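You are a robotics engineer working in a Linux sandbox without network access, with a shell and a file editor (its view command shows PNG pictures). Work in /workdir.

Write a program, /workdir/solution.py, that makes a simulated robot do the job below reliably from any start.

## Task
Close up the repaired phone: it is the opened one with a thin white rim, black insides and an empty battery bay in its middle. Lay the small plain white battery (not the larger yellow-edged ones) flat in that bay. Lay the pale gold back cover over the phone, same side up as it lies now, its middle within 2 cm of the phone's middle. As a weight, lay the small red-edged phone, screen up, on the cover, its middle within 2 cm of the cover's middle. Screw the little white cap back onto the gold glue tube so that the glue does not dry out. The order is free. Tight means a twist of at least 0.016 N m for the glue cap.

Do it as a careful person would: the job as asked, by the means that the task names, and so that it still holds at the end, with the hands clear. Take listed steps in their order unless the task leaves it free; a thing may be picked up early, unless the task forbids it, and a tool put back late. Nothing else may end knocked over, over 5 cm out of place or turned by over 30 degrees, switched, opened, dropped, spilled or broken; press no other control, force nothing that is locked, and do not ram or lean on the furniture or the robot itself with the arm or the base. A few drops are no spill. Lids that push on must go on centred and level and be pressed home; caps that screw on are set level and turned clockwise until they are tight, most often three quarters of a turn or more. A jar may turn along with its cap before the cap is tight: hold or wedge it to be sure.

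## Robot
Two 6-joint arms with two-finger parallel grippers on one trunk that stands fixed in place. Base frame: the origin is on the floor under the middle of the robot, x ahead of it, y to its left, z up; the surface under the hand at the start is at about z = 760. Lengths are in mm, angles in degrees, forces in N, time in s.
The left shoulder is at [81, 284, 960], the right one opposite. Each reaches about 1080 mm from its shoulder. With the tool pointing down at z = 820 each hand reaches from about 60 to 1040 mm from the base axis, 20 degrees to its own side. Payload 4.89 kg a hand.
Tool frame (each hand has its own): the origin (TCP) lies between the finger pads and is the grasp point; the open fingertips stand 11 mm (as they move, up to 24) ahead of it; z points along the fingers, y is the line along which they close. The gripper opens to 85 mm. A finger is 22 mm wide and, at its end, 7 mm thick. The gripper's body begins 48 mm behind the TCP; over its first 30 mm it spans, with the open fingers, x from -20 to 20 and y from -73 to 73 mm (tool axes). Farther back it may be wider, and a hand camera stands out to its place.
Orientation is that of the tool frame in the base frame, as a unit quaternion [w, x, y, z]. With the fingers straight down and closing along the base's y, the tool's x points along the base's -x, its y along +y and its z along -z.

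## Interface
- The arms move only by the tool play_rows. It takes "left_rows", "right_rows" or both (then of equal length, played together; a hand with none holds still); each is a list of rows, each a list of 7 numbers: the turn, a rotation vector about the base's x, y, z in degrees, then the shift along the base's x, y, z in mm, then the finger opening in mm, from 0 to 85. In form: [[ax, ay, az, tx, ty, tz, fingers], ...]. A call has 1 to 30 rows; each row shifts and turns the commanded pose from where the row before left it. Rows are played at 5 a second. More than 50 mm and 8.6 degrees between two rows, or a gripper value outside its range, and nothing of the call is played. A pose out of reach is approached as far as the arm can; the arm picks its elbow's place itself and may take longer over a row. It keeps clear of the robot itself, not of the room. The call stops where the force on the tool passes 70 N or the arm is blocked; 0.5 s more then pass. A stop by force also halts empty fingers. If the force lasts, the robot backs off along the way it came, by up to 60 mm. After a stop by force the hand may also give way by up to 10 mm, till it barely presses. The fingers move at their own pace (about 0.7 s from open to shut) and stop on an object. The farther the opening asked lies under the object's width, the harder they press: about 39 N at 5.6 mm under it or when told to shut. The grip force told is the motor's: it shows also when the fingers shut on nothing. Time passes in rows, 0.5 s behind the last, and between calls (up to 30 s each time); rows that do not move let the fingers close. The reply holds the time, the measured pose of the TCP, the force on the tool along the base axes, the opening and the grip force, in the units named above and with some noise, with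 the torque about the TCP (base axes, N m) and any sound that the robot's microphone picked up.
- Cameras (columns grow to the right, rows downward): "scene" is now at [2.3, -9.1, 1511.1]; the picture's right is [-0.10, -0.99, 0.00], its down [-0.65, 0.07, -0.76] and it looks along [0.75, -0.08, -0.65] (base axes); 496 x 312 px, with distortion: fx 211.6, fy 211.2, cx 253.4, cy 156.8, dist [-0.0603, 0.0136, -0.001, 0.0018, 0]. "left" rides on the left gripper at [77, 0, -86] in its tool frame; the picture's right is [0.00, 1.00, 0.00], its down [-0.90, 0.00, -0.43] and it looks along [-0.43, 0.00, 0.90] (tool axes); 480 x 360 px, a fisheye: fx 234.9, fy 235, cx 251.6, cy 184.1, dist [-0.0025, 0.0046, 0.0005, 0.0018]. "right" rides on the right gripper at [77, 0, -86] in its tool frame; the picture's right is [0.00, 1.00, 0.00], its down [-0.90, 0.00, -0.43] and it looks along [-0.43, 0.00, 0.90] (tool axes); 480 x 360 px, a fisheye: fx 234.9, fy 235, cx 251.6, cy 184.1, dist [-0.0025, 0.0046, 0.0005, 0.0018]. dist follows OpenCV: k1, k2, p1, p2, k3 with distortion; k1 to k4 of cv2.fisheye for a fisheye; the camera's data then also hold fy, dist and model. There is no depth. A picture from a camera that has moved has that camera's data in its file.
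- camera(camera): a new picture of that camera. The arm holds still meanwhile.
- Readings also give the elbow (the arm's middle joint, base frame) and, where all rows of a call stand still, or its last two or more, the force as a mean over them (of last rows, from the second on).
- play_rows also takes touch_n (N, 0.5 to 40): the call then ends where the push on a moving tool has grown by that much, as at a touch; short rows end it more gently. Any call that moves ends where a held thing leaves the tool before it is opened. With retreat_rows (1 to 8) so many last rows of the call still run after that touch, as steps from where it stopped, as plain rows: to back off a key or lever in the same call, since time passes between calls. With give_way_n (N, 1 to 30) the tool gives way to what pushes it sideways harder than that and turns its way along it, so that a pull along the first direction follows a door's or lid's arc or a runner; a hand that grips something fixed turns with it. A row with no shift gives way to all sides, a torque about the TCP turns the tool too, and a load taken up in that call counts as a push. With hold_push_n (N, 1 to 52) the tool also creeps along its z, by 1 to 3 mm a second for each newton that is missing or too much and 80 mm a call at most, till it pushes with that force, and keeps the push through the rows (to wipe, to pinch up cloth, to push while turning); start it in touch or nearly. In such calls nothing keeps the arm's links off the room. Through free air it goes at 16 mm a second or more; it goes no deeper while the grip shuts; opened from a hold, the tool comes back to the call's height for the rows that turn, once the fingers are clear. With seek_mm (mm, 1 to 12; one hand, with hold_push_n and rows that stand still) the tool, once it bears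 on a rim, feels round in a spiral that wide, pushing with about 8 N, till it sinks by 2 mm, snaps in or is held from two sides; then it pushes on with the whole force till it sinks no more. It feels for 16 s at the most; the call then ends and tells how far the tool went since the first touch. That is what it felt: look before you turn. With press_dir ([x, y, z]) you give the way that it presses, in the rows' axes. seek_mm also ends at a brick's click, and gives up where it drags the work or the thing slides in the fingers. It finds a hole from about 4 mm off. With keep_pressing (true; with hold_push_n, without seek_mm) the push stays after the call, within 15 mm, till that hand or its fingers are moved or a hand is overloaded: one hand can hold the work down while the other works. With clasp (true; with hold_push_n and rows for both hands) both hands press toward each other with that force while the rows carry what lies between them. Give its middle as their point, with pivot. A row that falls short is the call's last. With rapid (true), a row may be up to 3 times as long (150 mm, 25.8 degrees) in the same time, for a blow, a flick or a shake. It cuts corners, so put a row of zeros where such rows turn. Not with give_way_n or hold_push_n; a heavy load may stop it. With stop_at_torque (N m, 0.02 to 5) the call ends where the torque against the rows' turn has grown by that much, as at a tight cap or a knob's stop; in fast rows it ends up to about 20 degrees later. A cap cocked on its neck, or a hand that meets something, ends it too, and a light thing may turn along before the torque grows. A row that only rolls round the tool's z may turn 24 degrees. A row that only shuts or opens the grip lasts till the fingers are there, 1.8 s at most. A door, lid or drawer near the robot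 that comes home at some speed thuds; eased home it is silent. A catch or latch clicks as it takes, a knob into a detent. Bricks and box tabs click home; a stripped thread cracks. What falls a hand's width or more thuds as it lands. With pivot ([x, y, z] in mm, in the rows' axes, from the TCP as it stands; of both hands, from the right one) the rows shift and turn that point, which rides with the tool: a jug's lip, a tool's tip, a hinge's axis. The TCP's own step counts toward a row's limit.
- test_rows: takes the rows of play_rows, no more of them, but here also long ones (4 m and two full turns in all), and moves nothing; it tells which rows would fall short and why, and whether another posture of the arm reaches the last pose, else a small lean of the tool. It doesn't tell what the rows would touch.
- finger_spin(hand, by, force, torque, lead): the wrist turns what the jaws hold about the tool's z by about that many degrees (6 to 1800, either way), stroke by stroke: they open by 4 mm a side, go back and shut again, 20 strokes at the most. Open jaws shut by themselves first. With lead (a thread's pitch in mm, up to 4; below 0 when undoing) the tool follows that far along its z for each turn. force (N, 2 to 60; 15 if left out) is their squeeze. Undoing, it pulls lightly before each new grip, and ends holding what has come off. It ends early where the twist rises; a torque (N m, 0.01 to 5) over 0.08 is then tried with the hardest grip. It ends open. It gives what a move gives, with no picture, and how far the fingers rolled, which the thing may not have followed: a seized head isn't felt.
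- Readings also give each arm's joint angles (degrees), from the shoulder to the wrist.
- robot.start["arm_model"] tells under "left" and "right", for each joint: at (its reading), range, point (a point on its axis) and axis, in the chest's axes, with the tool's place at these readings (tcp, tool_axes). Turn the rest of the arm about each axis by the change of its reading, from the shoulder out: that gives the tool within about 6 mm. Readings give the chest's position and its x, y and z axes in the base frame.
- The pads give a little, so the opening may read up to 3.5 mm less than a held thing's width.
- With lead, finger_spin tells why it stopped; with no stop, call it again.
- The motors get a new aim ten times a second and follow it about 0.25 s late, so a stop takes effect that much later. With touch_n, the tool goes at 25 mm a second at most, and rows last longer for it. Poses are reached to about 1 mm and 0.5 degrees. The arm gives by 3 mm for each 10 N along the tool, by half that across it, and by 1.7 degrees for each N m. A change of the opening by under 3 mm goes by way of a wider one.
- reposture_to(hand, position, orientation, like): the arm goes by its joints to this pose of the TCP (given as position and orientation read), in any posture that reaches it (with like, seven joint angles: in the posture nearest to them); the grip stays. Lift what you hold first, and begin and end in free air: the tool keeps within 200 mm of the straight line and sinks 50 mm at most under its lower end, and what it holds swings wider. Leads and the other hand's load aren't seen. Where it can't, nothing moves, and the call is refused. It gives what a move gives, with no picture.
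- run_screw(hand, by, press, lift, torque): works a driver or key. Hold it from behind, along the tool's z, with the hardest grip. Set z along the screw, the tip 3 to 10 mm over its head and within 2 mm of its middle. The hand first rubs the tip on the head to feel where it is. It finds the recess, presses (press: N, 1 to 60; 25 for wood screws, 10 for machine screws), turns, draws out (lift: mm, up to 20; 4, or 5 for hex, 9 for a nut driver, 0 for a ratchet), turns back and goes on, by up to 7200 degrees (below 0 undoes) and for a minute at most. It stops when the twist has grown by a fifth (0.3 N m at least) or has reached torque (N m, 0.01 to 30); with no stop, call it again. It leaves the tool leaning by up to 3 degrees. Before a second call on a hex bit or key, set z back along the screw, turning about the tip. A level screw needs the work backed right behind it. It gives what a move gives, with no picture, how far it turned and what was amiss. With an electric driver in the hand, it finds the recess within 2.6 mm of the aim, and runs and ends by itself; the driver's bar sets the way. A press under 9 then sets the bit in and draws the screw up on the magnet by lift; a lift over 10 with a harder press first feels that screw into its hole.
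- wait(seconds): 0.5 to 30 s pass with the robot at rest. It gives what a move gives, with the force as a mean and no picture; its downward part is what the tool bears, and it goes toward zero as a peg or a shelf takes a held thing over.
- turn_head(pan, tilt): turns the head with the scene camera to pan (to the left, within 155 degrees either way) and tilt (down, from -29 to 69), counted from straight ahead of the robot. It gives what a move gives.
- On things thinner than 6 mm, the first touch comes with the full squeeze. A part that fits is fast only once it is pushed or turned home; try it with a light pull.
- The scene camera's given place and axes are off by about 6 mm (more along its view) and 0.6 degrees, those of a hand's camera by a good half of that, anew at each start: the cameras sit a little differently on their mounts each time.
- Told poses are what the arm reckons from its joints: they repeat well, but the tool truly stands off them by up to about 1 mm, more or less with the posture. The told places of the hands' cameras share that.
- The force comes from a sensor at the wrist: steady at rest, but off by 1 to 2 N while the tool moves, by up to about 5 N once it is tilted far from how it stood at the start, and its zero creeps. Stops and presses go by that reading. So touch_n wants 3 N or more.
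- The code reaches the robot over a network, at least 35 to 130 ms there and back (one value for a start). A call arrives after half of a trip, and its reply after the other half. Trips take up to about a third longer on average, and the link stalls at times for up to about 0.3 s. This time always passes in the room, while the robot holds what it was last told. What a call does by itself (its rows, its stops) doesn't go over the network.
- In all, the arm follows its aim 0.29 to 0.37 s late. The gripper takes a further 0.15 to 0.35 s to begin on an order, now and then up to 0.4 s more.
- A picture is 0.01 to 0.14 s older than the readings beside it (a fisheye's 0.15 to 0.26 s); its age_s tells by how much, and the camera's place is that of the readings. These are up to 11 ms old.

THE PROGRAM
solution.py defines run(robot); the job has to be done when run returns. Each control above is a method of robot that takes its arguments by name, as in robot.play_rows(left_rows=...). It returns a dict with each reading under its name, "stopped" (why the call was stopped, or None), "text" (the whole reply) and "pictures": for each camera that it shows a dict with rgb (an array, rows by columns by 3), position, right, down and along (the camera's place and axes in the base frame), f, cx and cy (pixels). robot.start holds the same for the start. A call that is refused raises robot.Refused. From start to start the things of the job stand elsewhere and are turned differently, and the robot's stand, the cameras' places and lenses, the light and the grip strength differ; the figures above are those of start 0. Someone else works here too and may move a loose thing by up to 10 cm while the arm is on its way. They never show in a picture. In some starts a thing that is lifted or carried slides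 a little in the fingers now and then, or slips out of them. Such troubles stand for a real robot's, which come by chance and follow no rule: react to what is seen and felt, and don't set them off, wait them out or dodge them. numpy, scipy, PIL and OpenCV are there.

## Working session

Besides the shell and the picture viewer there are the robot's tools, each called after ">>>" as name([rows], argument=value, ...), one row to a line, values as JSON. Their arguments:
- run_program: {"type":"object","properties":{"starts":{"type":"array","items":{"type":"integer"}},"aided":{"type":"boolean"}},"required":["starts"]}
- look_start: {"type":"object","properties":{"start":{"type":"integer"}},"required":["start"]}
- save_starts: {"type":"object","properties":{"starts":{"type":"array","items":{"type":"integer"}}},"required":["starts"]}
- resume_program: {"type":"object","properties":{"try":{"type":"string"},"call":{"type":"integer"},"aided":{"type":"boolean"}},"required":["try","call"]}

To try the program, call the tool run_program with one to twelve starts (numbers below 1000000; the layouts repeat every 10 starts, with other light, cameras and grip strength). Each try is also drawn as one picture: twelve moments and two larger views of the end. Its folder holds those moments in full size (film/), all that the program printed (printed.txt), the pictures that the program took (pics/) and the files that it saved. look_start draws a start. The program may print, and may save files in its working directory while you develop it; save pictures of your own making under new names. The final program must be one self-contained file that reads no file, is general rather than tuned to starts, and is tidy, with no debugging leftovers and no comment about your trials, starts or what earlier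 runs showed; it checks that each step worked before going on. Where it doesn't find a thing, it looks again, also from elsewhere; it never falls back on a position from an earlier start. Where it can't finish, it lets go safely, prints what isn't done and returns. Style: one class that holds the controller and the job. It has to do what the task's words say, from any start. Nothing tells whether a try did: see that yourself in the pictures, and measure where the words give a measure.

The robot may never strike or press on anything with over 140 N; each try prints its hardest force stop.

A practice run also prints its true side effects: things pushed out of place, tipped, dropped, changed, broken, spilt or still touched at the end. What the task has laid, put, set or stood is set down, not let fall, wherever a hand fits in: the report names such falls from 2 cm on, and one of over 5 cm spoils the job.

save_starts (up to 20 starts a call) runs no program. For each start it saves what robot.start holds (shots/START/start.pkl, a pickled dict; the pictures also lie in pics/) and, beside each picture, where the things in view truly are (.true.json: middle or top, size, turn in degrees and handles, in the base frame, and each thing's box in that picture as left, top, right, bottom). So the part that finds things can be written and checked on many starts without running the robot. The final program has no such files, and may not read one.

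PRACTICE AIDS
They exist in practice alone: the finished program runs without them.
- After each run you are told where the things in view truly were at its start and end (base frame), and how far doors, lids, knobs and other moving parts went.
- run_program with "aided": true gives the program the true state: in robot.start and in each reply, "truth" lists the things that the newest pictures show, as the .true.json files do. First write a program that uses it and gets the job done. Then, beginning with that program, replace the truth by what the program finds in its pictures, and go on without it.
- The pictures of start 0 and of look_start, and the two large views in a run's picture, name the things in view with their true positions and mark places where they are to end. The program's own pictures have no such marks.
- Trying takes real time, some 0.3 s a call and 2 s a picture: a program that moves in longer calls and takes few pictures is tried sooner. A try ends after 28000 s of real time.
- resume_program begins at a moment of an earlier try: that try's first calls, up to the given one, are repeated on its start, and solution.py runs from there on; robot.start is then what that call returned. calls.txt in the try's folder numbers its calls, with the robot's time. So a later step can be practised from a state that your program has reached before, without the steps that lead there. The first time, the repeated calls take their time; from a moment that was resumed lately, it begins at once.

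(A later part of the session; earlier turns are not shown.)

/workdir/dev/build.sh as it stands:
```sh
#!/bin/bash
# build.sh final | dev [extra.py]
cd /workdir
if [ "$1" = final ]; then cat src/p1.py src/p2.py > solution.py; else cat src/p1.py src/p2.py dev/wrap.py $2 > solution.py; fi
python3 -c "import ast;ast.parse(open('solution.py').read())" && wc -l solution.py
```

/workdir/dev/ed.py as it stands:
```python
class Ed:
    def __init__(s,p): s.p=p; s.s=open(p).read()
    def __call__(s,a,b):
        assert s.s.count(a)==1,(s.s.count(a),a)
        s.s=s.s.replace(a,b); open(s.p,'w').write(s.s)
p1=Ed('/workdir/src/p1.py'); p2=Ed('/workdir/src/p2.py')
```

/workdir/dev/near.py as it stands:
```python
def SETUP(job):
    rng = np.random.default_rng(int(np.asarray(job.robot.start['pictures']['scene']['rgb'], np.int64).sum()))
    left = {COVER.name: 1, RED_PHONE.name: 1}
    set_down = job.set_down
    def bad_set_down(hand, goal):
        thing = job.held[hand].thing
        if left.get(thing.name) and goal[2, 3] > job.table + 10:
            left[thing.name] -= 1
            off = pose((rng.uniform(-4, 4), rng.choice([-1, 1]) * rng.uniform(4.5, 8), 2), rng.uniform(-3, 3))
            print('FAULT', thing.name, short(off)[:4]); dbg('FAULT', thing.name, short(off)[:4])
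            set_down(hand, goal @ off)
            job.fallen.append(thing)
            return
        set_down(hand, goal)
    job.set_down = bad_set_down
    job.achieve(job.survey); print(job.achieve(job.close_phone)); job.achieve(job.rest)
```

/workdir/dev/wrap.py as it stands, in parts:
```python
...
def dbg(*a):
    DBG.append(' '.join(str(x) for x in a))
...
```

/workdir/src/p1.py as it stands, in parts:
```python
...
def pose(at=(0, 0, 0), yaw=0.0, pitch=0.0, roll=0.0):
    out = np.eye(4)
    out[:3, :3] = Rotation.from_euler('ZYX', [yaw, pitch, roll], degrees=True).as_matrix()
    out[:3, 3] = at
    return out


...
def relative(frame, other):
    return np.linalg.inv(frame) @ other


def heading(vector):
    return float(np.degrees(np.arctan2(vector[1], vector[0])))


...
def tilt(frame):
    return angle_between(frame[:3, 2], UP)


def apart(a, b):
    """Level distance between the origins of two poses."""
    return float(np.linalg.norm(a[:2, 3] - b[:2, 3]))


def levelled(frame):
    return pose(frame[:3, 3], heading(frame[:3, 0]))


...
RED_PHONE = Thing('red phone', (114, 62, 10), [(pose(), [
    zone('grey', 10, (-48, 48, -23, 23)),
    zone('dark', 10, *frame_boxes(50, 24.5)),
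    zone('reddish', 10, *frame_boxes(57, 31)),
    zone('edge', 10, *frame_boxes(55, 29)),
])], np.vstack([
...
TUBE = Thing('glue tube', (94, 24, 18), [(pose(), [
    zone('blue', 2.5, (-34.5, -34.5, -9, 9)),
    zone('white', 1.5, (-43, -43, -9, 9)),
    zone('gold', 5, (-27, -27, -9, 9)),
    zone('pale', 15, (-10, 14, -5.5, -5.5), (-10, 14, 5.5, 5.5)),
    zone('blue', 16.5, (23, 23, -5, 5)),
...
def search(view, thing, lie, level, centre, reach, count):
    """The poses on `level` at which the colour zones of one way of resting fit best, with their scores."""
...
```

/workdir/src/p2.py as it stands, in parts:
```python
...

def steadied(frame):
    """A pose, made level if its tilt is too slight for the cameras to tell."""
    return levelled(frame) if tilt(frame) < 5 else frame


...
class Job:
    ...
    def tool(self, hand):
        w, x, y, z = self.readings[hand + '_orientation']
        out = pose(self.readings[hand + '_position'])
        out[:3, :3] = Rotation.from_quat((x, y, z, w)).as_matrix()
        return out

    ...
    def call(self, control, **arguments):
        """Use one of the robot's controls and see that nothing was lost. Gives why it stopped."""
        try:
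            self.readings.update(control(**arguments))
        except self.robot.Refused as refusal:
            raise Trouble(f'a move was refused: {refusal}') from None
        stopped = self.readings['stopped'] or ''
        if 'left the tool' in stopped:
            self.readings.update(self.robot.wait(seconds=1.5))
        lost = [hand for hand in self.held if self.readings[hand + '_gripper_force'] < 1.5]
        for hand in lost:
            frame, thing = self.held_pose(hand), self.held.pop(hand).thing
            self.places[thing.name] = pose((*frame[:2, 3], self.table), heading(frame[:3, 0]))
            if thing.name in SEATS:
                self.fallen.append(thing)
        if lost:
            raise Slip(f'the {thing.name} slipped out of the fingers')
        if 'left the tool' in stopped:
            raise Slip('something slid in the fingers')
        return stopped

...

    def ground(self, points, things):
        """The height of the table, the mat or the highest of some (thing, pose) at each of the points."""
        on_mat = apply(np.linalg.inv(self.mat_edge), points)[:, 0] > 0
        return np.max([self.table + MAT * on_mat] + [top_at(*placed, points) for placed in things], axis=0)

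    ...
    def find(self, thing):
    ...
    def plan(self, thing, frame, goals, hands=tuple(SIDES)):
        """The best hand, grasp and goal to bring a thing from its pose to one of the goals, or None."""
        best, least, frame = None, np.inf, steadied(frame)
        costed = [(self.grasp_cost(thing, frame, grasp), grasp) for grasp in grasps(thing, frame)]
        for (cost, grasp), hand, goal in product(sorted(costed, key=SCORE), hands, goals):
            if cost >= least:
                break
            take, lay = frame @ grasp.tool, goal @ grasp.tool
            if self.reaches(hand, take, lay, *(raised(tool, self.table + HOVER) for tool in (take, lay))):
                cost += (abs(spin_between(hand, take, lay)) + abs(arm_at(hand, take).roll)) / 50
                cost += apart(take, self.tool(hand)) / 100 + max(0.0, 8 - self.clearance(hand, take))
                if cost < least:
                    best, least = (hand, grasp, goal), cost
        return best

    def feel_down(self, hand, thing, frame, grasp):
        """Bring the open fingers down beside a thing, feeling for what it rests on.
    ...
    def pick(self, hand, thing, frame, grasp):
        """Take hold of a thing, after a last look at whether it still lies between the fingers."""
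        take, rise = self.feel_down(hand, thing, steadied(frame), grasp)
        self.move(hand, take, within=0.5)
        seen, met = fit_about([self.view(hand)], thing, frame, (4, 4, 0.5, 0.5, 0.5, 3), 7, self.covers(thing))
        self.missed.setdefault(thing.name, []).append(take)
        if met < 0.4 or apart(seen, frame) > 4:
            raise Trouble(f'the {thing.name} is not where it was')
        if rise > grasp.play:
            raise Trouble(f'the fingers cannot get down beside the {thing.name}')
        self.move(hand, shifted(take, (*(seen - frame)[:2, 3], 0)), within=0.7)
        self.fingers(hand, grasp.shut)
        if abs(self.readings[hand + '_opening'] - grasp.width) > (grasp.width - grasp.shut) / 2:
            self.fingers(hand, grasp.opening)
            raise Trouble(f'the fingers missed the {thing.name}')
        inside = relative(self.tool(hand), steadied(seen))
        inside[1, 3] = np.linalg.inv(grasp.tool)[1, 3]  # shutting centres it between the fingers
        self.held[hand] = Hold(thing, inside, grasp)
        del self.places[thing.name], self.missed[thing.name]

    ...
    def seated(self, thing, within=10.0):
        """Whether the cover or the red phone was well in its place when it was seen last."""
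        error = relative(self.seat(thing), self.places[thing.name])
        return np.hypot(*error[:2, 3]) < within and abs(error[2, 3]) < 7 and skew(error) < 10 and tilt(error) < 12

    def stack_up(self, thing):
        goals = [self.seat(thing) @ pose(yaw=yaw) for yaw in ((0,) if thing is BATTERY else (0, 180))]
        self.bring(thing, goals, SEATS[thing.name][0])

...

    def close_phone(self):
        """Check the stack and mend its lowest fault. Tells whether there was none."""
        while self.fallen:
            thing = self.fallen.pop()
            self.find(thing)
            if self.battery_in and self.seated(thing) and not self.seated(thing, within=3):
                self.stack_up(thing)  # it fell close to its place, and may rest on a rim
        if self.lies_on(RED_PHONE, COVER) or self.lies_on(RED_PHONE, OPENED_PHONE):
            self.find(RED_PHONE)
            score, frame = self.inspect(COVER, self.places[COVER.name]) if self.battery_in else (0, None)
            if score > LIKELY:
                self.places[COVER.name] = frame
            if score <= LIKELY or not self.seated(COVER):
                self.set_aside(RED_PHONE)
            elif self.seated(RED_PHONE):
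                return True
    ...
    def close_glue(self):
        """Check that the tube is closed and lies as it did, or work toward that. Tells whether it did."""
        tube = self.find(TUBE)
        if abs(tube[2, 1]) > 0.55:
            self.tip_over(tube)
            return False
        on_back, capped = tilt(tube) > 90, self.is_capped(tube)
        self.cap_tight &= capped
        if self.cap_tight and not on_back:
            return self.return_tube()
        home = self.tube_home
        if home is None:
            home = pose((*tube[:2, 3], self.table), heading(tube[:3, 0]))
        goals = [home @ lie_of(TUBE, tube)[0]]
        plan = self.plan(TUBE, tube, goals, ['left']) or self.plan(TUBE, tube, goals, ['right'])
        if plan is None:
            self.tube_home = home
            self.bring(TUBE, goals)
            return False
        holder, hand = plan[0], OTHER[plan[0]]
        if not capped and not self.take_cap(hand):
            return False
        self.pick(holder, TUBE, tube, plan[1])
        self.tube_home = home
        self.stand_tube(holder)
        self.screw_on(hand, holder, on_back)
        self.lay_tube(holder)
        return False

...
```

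```bash
cd /workdir; for s in 4 9; do echo == $s; cut -c1-160 runs/032_start$s/dbg.txt | sed -n '/FAULT red/,$p' | head -24; done; echo; cut -c1-160 runs/032_start9/dbg.txt | grep -E "left the tool|picked|recognise (back|red)|set down|table felt" | head -30
```

```text
== 4
FAULT red phone [-0.4  7.2  2.   0.8]
[160] lower 35.0 True z=805.8 tips=787.6 F=[0.2, 0.1, 0.0]
[162] set down goal [824.1 134.8 783.6   0.9   0.    0. ]
  recognise red phone 0.70 [824.1 136.3 783.9   1.1   0.2   5.8]
[171] lower 26.9 True z=804.2 tips=790.9 F=[-0.1, 1.0, 1.3]
[171] rise 6.9 least 5.8 opening 78
  about red phone met 0.89 d=[-0.  -0.2  0.2  0.1 -0.2 -0. ]
[175] pick TROUBLE the fingers cannot get down beside the red phone
  recognise red phone 0.78 [824.1 136.1 783.8   1.    0.2   5.1]
  recognise back cover 0.52 [824.9 127.9 780.7   0.1   0.    0. ]
== 9
FAULT red phone [ 2.7 -4.7  2.   2.4]
[170] lower 35.0 True z=811.3 tips=793.1 F=[0.2, 1.2, 0.9]
[172] set down goal [927.6 219.6 783.7   3.1   0.    0. ]
  recognise red phone 0.75 [927.2 218.6 782.7   2.6  -0.   -6. ]
[179] lower 26.8 True z=802.9 tips=789.6 F=[-0.2, 0.4, 1.3]
[179] rise 6.9 least 7.0 opening 78
  about red phone met 0.67 d=[1.  0.3 0.5 0.  0.  0. ]
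[181] pick TROUBLE the fingers cannot get down beside the red phone
  recognise red phone 0.75 [927.2 218.6 783.    2.5  -0.1  -6. ]
  recognise back cover 0.46 [924.8 223.7 780.3   0.6   0.    0. ]

[42] table felt 760.1
[46] table felt 760.3
[61] picked battery left [ -0.    0.   19.5 180.    0.  180. ] open 58.1 F 31.2 tool [ 775.1  435.5  779.7 -112.6    0.   179.7]
[69] set down goal [904.3 226.4 776.3   0.1   0.    0. ]
  recognise back cover 0.89 [537.1 232.7 760.7   0.1   0.    0. ]
[85] picked back cover left [ -0.   0.  16. 180.   0. 180.] open 73.3 F 27.3 tool [ 537.6  232.6  776.2 -179.7    0.3  179.9]
[94] set down goal [924.8 221.8 781.8   2.2   0.    0. ]
  recognise back cover 0.79 [924.5 220.6 780.6   1.6   0.    0. ]
[110] picked back cover left [ -0.   0.  16. 180.   0. 180.] open 72.9 F 27.1 tool [ 924.7  220.   796.8 -178.2    0.2  179.9]
  [111] t=235.2 play_rows: stopped in row 2 (left hand): the held thing left the tool; the commanded pose is now the  
  recognise back cover 0.75 [924.7 224.2 780.5   0.3   0.    0. ]
  recognise back cover 0.76 [924.7 224.2 780.5   0.3   0.    0. ]
  recognise red phone 0.92 [634.6 -39.2 760.5   0.    0.    0. ]
[133] picked red phone left [ -4.    0.   20.2 180.    0.  180. ] open 62.0 F 30.8 tool [ 630.2  -39.1  780.1 -179.7    0.2  179.7]
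  [135] t=277.9 play_rows: stopped in row 9 (left hand): the held thing left the tool; the commanded pose is now the  
  recognise red phone 0.09 [867.3 130.1 773.9  94.6 -11.1  -3.6]
  recognise red phone 0.60 [684.2   7.9 760.9 178.3   0.1   0.8]
  recognise red phone 0.87 [684.3   8.6 761.   -2.   -0.4  -1. ]
  recognise back cover 0.76 [924.7 224.  780.7   0.6   0.    0. ]
  recognise red phone 0.94 [684.3   8.6 760.7  -1.9   0.   -0.9]
[163] picked red phone left [ -4.    0.   20.2 180.    0.  180. ] open 62.0 F 31.0 tool [680.6   8.8 780.4 177.8   0.2 180. ]
[172] set down goal [927.6 219.6 783.7   3.1   0.    0. ]
  recognise red phone 0.75 [927.2 218.6 782.7   2.6  -0.   -6. ]
  recognise red phone 0.75 [927.2 218.6 783.    2.5  -0.1  -6. ]
  recognise back cover 0.46 [924.8 223.7 780.3   0.6   0.    0. ]
```

```bash
cd /workdir; cat > dev/t26.py <<'E'
import glob,re,numpy as np
names=['opened phone','battery','back cover','red phone','glue tube','glue cap']
num=r'-?\d+\.?\d*'
for f in sorted(glob.glob('runs/0[1-3]*/dbg.txt')):
    L=open(f).read().split('\n')
    sv=[l for l in L if '] survey ' in l]
    if not sv: continue
    for n in names:
        m=re.search(re.escape(n)+r'\[([^\]]*)\]',sv[0])
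        if not m: continue
        a=np.array(re.findall(num,m.group(1)),float)
        last=None
        for l in L:
            if 'picked '+n in l: break
            m=re.search(r'recognise '+n+r' (\S+) \[([^\]]*)\]',l)
            if m and float(m.group(1))>0.6: last=np.array(re.findall(num,m.group(2)),float)
        if last is None: continue
        d=np.hypot(*(last[:2]-a[:2])); t=(last[3]-a[3]+180)%360-180
        if d>8 or (n!='glue cap' and abs((t+90)%180-90)>6): print(f[5:-8],n,round(d),round(t))
E
python3 dev/t26.py | head -60; ls runs/032_start9
```

```text
015_start32 opened phone 89 179
015_start34 opened phone 339 87
019_start2 battery 65 -1
020_start2 battery 59 2
021_start3 battery 87 -5
024_start49 battery 71 2
025_start50 battery 72 -4
025_start52 battery 71 0
025_start53 battery 77 2
025_start59 opened phone 225 0
026_start69 opened phone 216 -4
026_start73 battery 69 -1
027_start63 battery 62 -1
028_start74 battery 59 -2
028_start76 battery 65 -4
028_start78 battery 89 1
028_start84 battery 90 6
029_start87 battery 80 -5
029_start96 opened phone 32 -1
030_start107 battery 89 0
030_start96 battery 76 2
030_start98 battery 94 -1
031_start62 battery 72 -2
032_start5 battery 95 0
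cal.pkl
calls.txt
dbg.txt
film
film.png
log.pkl
pics
printed.txt
solution.py
```

```bash
cd /workdir/dev && python3 - <<'E'
from ed import *
p2('''def steadied(frame):
    """A pose, made level if its tilt is too slight for the cameras to tell."""
    return levelled(frame) if tilt(frame) < 5 else frame
''','''def steadied(thing, frame):
    """A pose, made level if its tilt is too slight to tell or, with the thick red phone, to matter."""
    return levelled(frame) if tilt(frame) < (8 if thing is RED_PHONE else 5) else frame
''')
p2("best, least, frame = None, np.inf, steadied(frame)","best, least, frame = None, np.inf, steadied(thing, frame)")
p2("self.feel_down(hand, thing, steadied(frame), grasp)","self.feel_down(hand, thing, steadied(thing, frame), grasp)")
p2("relative(self.tool(hand), steadied(seen))","relative(self.tool(hand), steadied(thing, seen))")
p2("self.places[thing.name] = pose((*frame[:2, 3], self.table), heading(frame[:3, 0]))","self.places[thing.name] = self.on_table(frame)")
p2('''        home = self.tube_home
        if home is None:
            home = pose((*tube[:2, 3], self.table), heading(tube[:3, 0]))
''','''        home = self.on_table(tube) if self.tube_home is None else self.tube_home
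''')
p2('''    def ground(self, points, things):
''','''    def on_table(self, frame):
        return pose((*frame[:2, 3], self.table), heading(frame[:3, 0]))

    def ground(self, points, things):
''')
p2('''    def close_phone(self):
        """Check the stack and mend its lowest fault. Tells whether there was none."""
        while self.fallen:
            thing = self.fallen.pop()
            self.find(thing)
            if self.battery_in and self.seated(thing) and not self.seated(thing, within=3):
                self.stack_up(thing)  # it fell close to its place, and may rest on a rim
''','''    def follow_up(self, thing):
        """Find a part that has slipped. It may have knocked the tube, or rest on a rim close to its place."""
        frame, tube = self.find(thing), self.places.get(TUBE.name)
        if self.tube_home is None and tube is not None and apart(frame, tube) < 150:
            self.tube_home = self.on_table(tube)
        if self.battery_in and self.seated(thing) and not self.seated(thing, within=3):
            self.stack_up(thing)

    def close_phone(self):
        """Check the stack and mend its lowest fault. Tells whether there was none."""
        while self.fallen:
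            self.follow_up(self.fallen.pop())
''')
E
cd ..; grep -n "steadied" src/p2.py; sed -i 's/(t+90)%180-90/t/' dev/t26.py; python3 dev/t26.py | grep -c tube; sed -i 's/rng.uniform(4.5, 8)/rng.uniform(5, 12)/' dev/near.py; dev/build.sh dev dev/near.py; awk 'length>120' src/*.py | wc -l
```

```text
82:def steadied(thing, frame):
512:        best, least, frame = None, np.inf, steadied(thing, frame)
544:        take, rise = self.feel_down(hand, thing, steadied(thing, frame), grasp)
557:        inside = relative(self.tool(hand), steadied(thing, seen))
0
1675 solution.py
0
```

>>> run_program(starts=[4,9,6,7,3])

```text
start 4: the program ran to its end; ended at 469 s after 283 calls; force stops 0; side effects: none; picture: runs/033_start4/film.png
truly, at the start (base frame, mm): spare battery middle [614.0, 154.0, 762.0], turned 70.0 degrees; battery bay top [805.0, 126.0, 776.0], turned -90.0 degrees; back cover middle [427.0, 101.0, 763.0], turned -90.0 degrees; opened phone middle [824.0, 127.0, 776.0], turned -90.0 degrees; phone middle [615.0, 62.0, 765.0], turned -90.0 degrees; glue tube middle [669.0, -103.0, 769.0], turned -45.0 degrees; glue cap middle [670.0, -230.0, 771.0], turned -90.0 degrees; wallet flap middle [889.0, -305.0, 773.0], turned to 0.0 degrees (shut 178.0, open 0.0); bit wallet middle [895.0, -202.0, 778.0], turned -93.0 degrees; speaker module middle [761.0, 127.0, 778.0], turned -90.0 degrees; screwdriver middle [799.0, 225.0, 775.0], turned -155.0 degrees; opening strip middle [829.0, -31.0, 772.0], turned -85.0 degrees; tweezer leg middle [839.0, 17.0, 776.0], turned to -0.0 degrees (shut 0.0, open 3.0); tweezers middle [848.0, 18.0, 772.0], turned -106.0 degrees; screw dish middle [665.0, -575.0, 767.0], turned -90.0 degrees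; pointed spudger middle [880.0, -3.0, 775.0], turned -81.0 degrees
truly, at the end (base frame, mm): battery bay top [805.0, 126.0, 776.0], turned -90.0 degrees; back cover middle [824.0, 127.0, 783.0], turned -90.0 degrees; opened phone middle [824.0, 127.0, 776.0], turned -90.0 degrees; phone middle [824.0, 126.0, 786.0], turned -89.0 degrees; glue tube middle [669.0, -103.0, 769.0], turned -45.0 degrees; glue cap middle [670.0, -230.0, 771.0], turned -90.0 degrees; screw dish middle [665.0, -575.0, 767.0], turned -90.0 degrees; swivel cap middle [774.0, 279.0, 775.0], turned to 0.0 degrees (shut 0.0, open 360.0); screwdriver middle [799.0, 225.0, 775.0], turned -155.0 degrees; temperature dial middle [763.0, -678.0, 790.0], turned to 0.0 degrees (shut 0.0, open 120.0); speaker module middle [761.0, 127.0, 778.0], turned -90.0 degrees
truly, parts that move: wallet flap turns from 178 (shut) to 0 (open) degrees: 0 at the start, 0 to 0 on the way, 0 at the end; tweezer leg turns from 0 (shut) to 3 (open) degrees: -0 at the start, -0 to -0 on the way, -0 at the end; swivel cap turns from 0 (shut) to 360 (open) degrees: 0 at the start, -1.3 to 0.1 on the way, 0 at the end; temperature dial turns from 0 (shut) to 120 (open) degrees: 0 at the start, 0 to 0 on the way, 0 at the end
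The battery is not where it was.
The battery slipped out of the fingers.
The back cover slipped out of the fingers.
FAULT back cover [-4.   6.1  2.  -1.5]
The back cover slipped out of the fingers.
FAULT red phone [-0.4 10.4  2.   0.8]
The red phone slipped out of the fingers.
True
calls 284 t 468.9 cpu 59

start 9: the program ran to its end; ended at 335 s after 163 calls; force stops 0; side effects: none; picture: runs/033_start9/film.png
truly, at the start (base frame, mm): spare battery middle [776.0, 436.0, 762.0], turned -22.0 degrees; battery bay top [905.0, 226.0, 776.0], turned -90.0 degrees; back cover middle [538.0, 233.0, 763.0], turned -90.0 degrees; opened phone middle [924.0, 227.0, 776.0], turned -90.0 degrees; phone middle [635.0, -39.0, 765.0], turned -90.0 degrees; glue tube middle [769.0, -3.0, 769.0], turned -45.0 degrees; glue cap middle [770.0, -130.0, 771.0], turned -90.0 degrees; screwdriver middle [899.0, 325.0, 775.0], turned -155.0 degrees; speaker module middle [861.0, 227.0, 778.0], turned -90.0 degrees; screw dish middle [765.0, -475.0, 767.0], turned -90.0 degrees
truly, at the end (base frame, mm): battery bay top [905.0, 226.0, 776.0], turned -90.0 degrees; back cover middle [924.0, 227.0, 783.0], turned -90.0 degrees; opened phone middle [924.0, 227.0, 776.0], turned -90.0 degrees; phone middle [923.0, 228.0, 786.0], turned -90.0 degrees; glue tube middle [769.0, -3.0, 769.0], turned -45.0 degrees; screw dish middle [765.0, -475.0, 767.0], turned -90.0 degrees; glue cap middle [770.0, -130.0, 771.0], turned -90.0 degrees; temperature dial middle [863.0, -578.0, 790.0], turned to 0.0 degrees (shut 0.0, open 120.0)
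truly, parts that move: tweezer leg turns from 0 (shut) to 3 (open) degrees: -0 at the start, -0 to -0 on the way, -0 at the end; swivel cap turns from 0 (shut) to 360 (open) degrees: 0 at the start, 0 to 0 on the way, 0 at the end; wallet flap turns from 178 (shut) to 0 (open) degrees: 0 at the start, 0 to 0 on the way, 0 at the end; temperature dial turns from 0 (shut) to 120 (open) degrees: 0 at the start, 0 to 0 on the way, 0 at the end
FAULT back cover [ 1.4 -5.8  2.   1.8]
FAULT red phone [ 2.7 -5.4  2.   2.4]
True
calls 164 t 335.0 cpu 44

start 6: the program ran to its end; ended at 366 s after 196 calls; force stops 0; side effects: none; picture: runs/033_start6/film.png
truly, at the start (base frame, mm): spare battery middle [516.0, 356.0, 762.0], turned 9.0 degrees; battery bay top [855.0, 126.0, 776.0], turned -90.0 degrees; back cover middle [657.0, -4.0, 763.0], turned -90.0 degrees; opened phone middle [874.0, 127.0, 776.0], turned -90.0 degrees; phone middle [558.0, 75.0, 765.0], turned -90.0 degrees; glue tube middle [719.0, -103.0, 769.0], turned -45.0 degrees; glue cap middle [720.0, -230.0, 771.0], turned -90.0 degrees; wallet flap middle [939.0, -305.0, 773.0], turned to 0.0 degrees (shut 178.0, open 0.0); bit wallet middle [945.0, -202.0, 778.0], turned -93.0 degrees; opening strip middle [879.0, -31.0, 772.0], turned -85.0 degrees; screw dish middle [715.0, -575.0, 767.0], turned -90.0 degrees; tweezer leg middle [889.0, 17.0, 776.0], turned to -0.0 degrees (shut 0.0, open 3.0); tweezers middle [898.0, 18.0, 772.0], turned -106.0 degrees; pointed spudger middle [930.0, -3.0, 775.0], turned -81.0 degrees; swivel cap middle [824.0, 279.0, 775.0], turned to 0.0 degrees (shut 0.0, open 360.0); dust brush middle [952.0, -12.0, 775.0], turned -82.0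 degrees
truly, at the end (base frame, mm): battery bay top [855.0, 126.0, 776.0], turned -90.0 degrees; back cover middle [874.0, 126.0, 783.0], turned -90.0 degrees; opened phone middle [874.0, 127.0, 776.0], turned -90.0 degrees; phone middle [874.0, 127.0, 786.0], turned -90.0 degrees; glue tube middle [719.0, -103.0, 769.0], turned -45.0 degrees; screw dish middle [715.0, -575.0, 767.0], turned -90.0 degrees; swivel cap middle [824.0, 279.0, 775.0], turned to 0.0 degrees (shut 0.0, open 360.0); screwdriver middle [849.0, 225.0, 775.0], turned -155.0 degrees
truly, parts that move: wallet flap turns from 178 (shut) to 0 (open) degrees: 0 at the start, 0 to 0 on the way, 0 at the end; tweezer leg turns from 0 (shut) to 3 (open) degrees: -0 at the start, -0 to -0 on the way, -0 at the end; swivel cap turns from 0 (shut) to 360 (open) degrees: 0 at the start, 0 to 0 on the way, 0 at the end; power key slides from 0 (shut) to 1 (open) mm: -0 at the start, -0 to -0 on the way, -0 at the end
FAULT back cover [ 2.6  5.4  2.  -2.1]
The red phone slipped out of the fingers.
FAULT red phone [ -0.6 -10.    2.    0.7]
True
calls 197 t 365.9 cpu 50

start 7: the program ran to its end; ended at 302 s after 167 calls; force stops 0; side effects: none; picture: runs/033_start7/film.png
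truly, at the start (base frame, mm): spare battery middle [589.0, 187.0, 762.0], turned -32.0 degrees; battery bay top [855.0, 176.0, 776.0], turned -90.0 degrees; back cover middle [563.0, 45.0, 763.0], turned -90.0 degrees; opened phone middle [874.0, 177.0, 776.0], turned -90.0 degrees; phone middle [602.0, -47.0, 765.0], turned -90.0 degrees; glue tube middle [719.0, -53.0, 769.0], turned -45.0 degrees; glue cap middle [720.0, -180.0, 771.0], turned -90.0 degrees; screwdriver middle [849.0, 275.0, 775.0], turned -155.0 degrees; speaker module middle [811.0, 177.0, 778.0], turned -90.0 degrees; backless phone middle [978.0, 351.0, 783.0], turned -87.0 degrees; long phone frame middle [977.0, 349.0, 775.0], turned -85.0 degrees; board cover middle [918.0, 177.0, 778.0], turned -90.0 degrees; nylon spudger middle [979.0, 306.0, 774.0], turned -87.0 degrees; pry stick middle [989.0, 282.0, 773.0], turned -94.0 degrees; steel spudger middle [993.0, 295.0, 773.0], turned -90.0 degrees; pry lever middle [993.0, 268.0, 774.0], turned -97.0 degrees
truly, at the end (base frame, mm): battery bay top [855.0, 176.0, 776.0], turned -90.0 degrees; back cover middle [874.0, 176.0, 783.0], turned -90.0 degrees; opened phone middle [874.0, 177.0, 776.0], turned -90.0 degrees; phone middle [874.0, 175.0, 786.0], turned -90.0 degrees; glue tube middle [719.0, -53.0, 769.0], turned -45.0 degrees; screw dish middle [715.0, -525.0, 767.0], turned -90.0 degrees; glue cap middle [720.0, -180.0, 771.0], turned -90.0 degrees; swivel cap middle [824.0, 329.0, 775.0], turned to 0.0 degrees (shut 0.0, open 360.0); screwdriver middle [849.0, 275.0, 775.0], turned -155.0 degrees; temperature dial middle [813.0, -628.0, 790.0], turned to 0.0 degrees (shut 0.0, open 120.0); speaker module middle [811.0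, 177.0, 778.0], turned -90.0 degrees
truly, parts that move: temperature dial turns from 0 (shut) to 120 (open) degrees: 0 at the start, 0 to 0 on the way, 0 at the end; tweezer leg turns from 0 (shut) to 3 (open) degrees: -0 at the start, -0 to -0 on the way, -0 at the end; swivel cap turns from 0 (shut) to 360 (open) degrees: 0 at the start, 0 to 0 on the way, 0 at the end; wallet flap turns from 178 (shut) to 0 (open) degrees: 0 at the start, 0 to 0 on the way, 0 at the end; power key slides from 0 (shut) to 1 (open) mm: -0 at the start, -0 to -0 on the way, -0 at the end
FAULT back cover [-2.3 -8.4  2.  -2.9]
FAULT red phone [-1.1  5.9  2.  -1.7]
True
calls 168 t 302.3 cpu 40

start 3: the program ran to its end; ended at 489 s after 253 calls; force stops 0; side effects: none; picture: runs/033_start3/film.png
truly, at the start (base frame, mm): spare battery middle [429.0, 331.0, 762.0], turned -144.0 degrees; battery bay top [805.0, 126.0, 776.0], turned -90.0 degrees; back cover middle [483.0, 57.0, 763.0], turned -90.0 degrees; opened phone middle [824.0, 127.0, 776.0], turned -90.0 degrees; phone middle [553.0, -157.0, 765.0], turned -90.0 degrees; glue tube middle [669.0, -103.0, 769.0], turned -45.0 degrees; swivel cap middle [774.0, 279.0, 775.0], turned to 0.0 degrees (shut 0.0, open 360.0); glue cap middle [670.0, -230.0, 771.0], turned -90.0 degrees; screwdriver middle [799.0, 225.0, 775.0], turned -155.0 degrees; speaker module middle [761.0, 127.0, 778.0], turned -90.0 degrees; star bit middle [862.0, -242.0, 776.0], turned -93.0 degrees; star bit middle [863.0, -219.0, 776.0], turned -93.0 degrees; wallet flap middle [889.0, -305.0, 773.0], turned to 0.0 degrees (shut 178.0, open 0.0); flat bit middle [864.0, -204.0, 776.0], turned -93.0 degrees; board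 cover middle [868.0, 127.0, 778.0], turned -90.0 degrees; bit wallet middle [895.0, -202.0, 778.0], turned -93.0 degrees
truly, at the end (base frame, mm): battery bay top [805.0, 126.0, 776.0], turned -90.0 degrees; back cover middle [824.0, 127.0, 783.0], turned -90.0 degrees; opened phone middle [824.0, 127.0, 776.0], turned -90.0 degrees; phone middle [824.0, 128.0, 786.0], turned -90.0 degrees; glue tube middle [669.0, -103.0, 769.0], turned -45.0 degrees; glue cap middle [670.0, -230.0, 771.0], turned -90.0 degrees; screw dish middle [665.0, -575.0, 767.0], turned -90.0 degrees; swivel cap middle [774.0, 279.0, 775.0], turned to 0.0 degrees (shut 0.0, open 360.0); screwdriver middle [799.0, 225.0, 775.0], turned -155.0 degrees; speaker module middle [761.0, 127.0, 778.0], turned -90.0 degrees; temperature dial middle [763.0, -678.0, 790.0], turned to 0.0 degrees (shut 0.0, open 120.0)
truly, parts that move: swivel cap turns from 0 (shut) to 360 (open) degrees: 0 at the start, 0 to 0 on the way, 0 at the end; wallet flap turns from 178 (shut) to 0 (open) degrees: 0 at the start, 0 to 0 on the way, 0 at the end; tweezer leg turns from 0 (shut) to 3 (open) degrees: -0 at the start, -0 to -0 on the way, -0 at the end; temperature dial turns from 0 (shut) to 120 (open) degrees: 0 at the start, 0 to 0 on the way, 0 at the end
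The back cover slipped out of the fingers.
FAULT back cover [ -1.  -10.6   2.   -1.6]
The red phone slipped out of the fingers.
The red phone slipped out of the fingers.
FAULT red phone [ 2.2 -6.9  2.   2.8]
True
calls 254 t 489.3 cpu 55
```

```bash
cd /workdir; cp src/p1.py dev/p1_v7.py; cp src/p2.py dev/p2_v7.py; dev/build.sh final; grep -n -i -E "open\(|pickle|truth|dbg|debug|start [0-9]|trial|TODO" solution.py; grep -n "print(" solution.py; md5sum solution.py
```

```text
1587 solution.py
1554:                print(f'While letting go, {trouble}.')
1566:                print(f'{str(trouble).capitalize()}.')
1583:        print(f'Not done: {"; ".join(undone)}.' if undone else 'All done.')
03a129b79af6defb4174b90ba1347a93  solution.py
```

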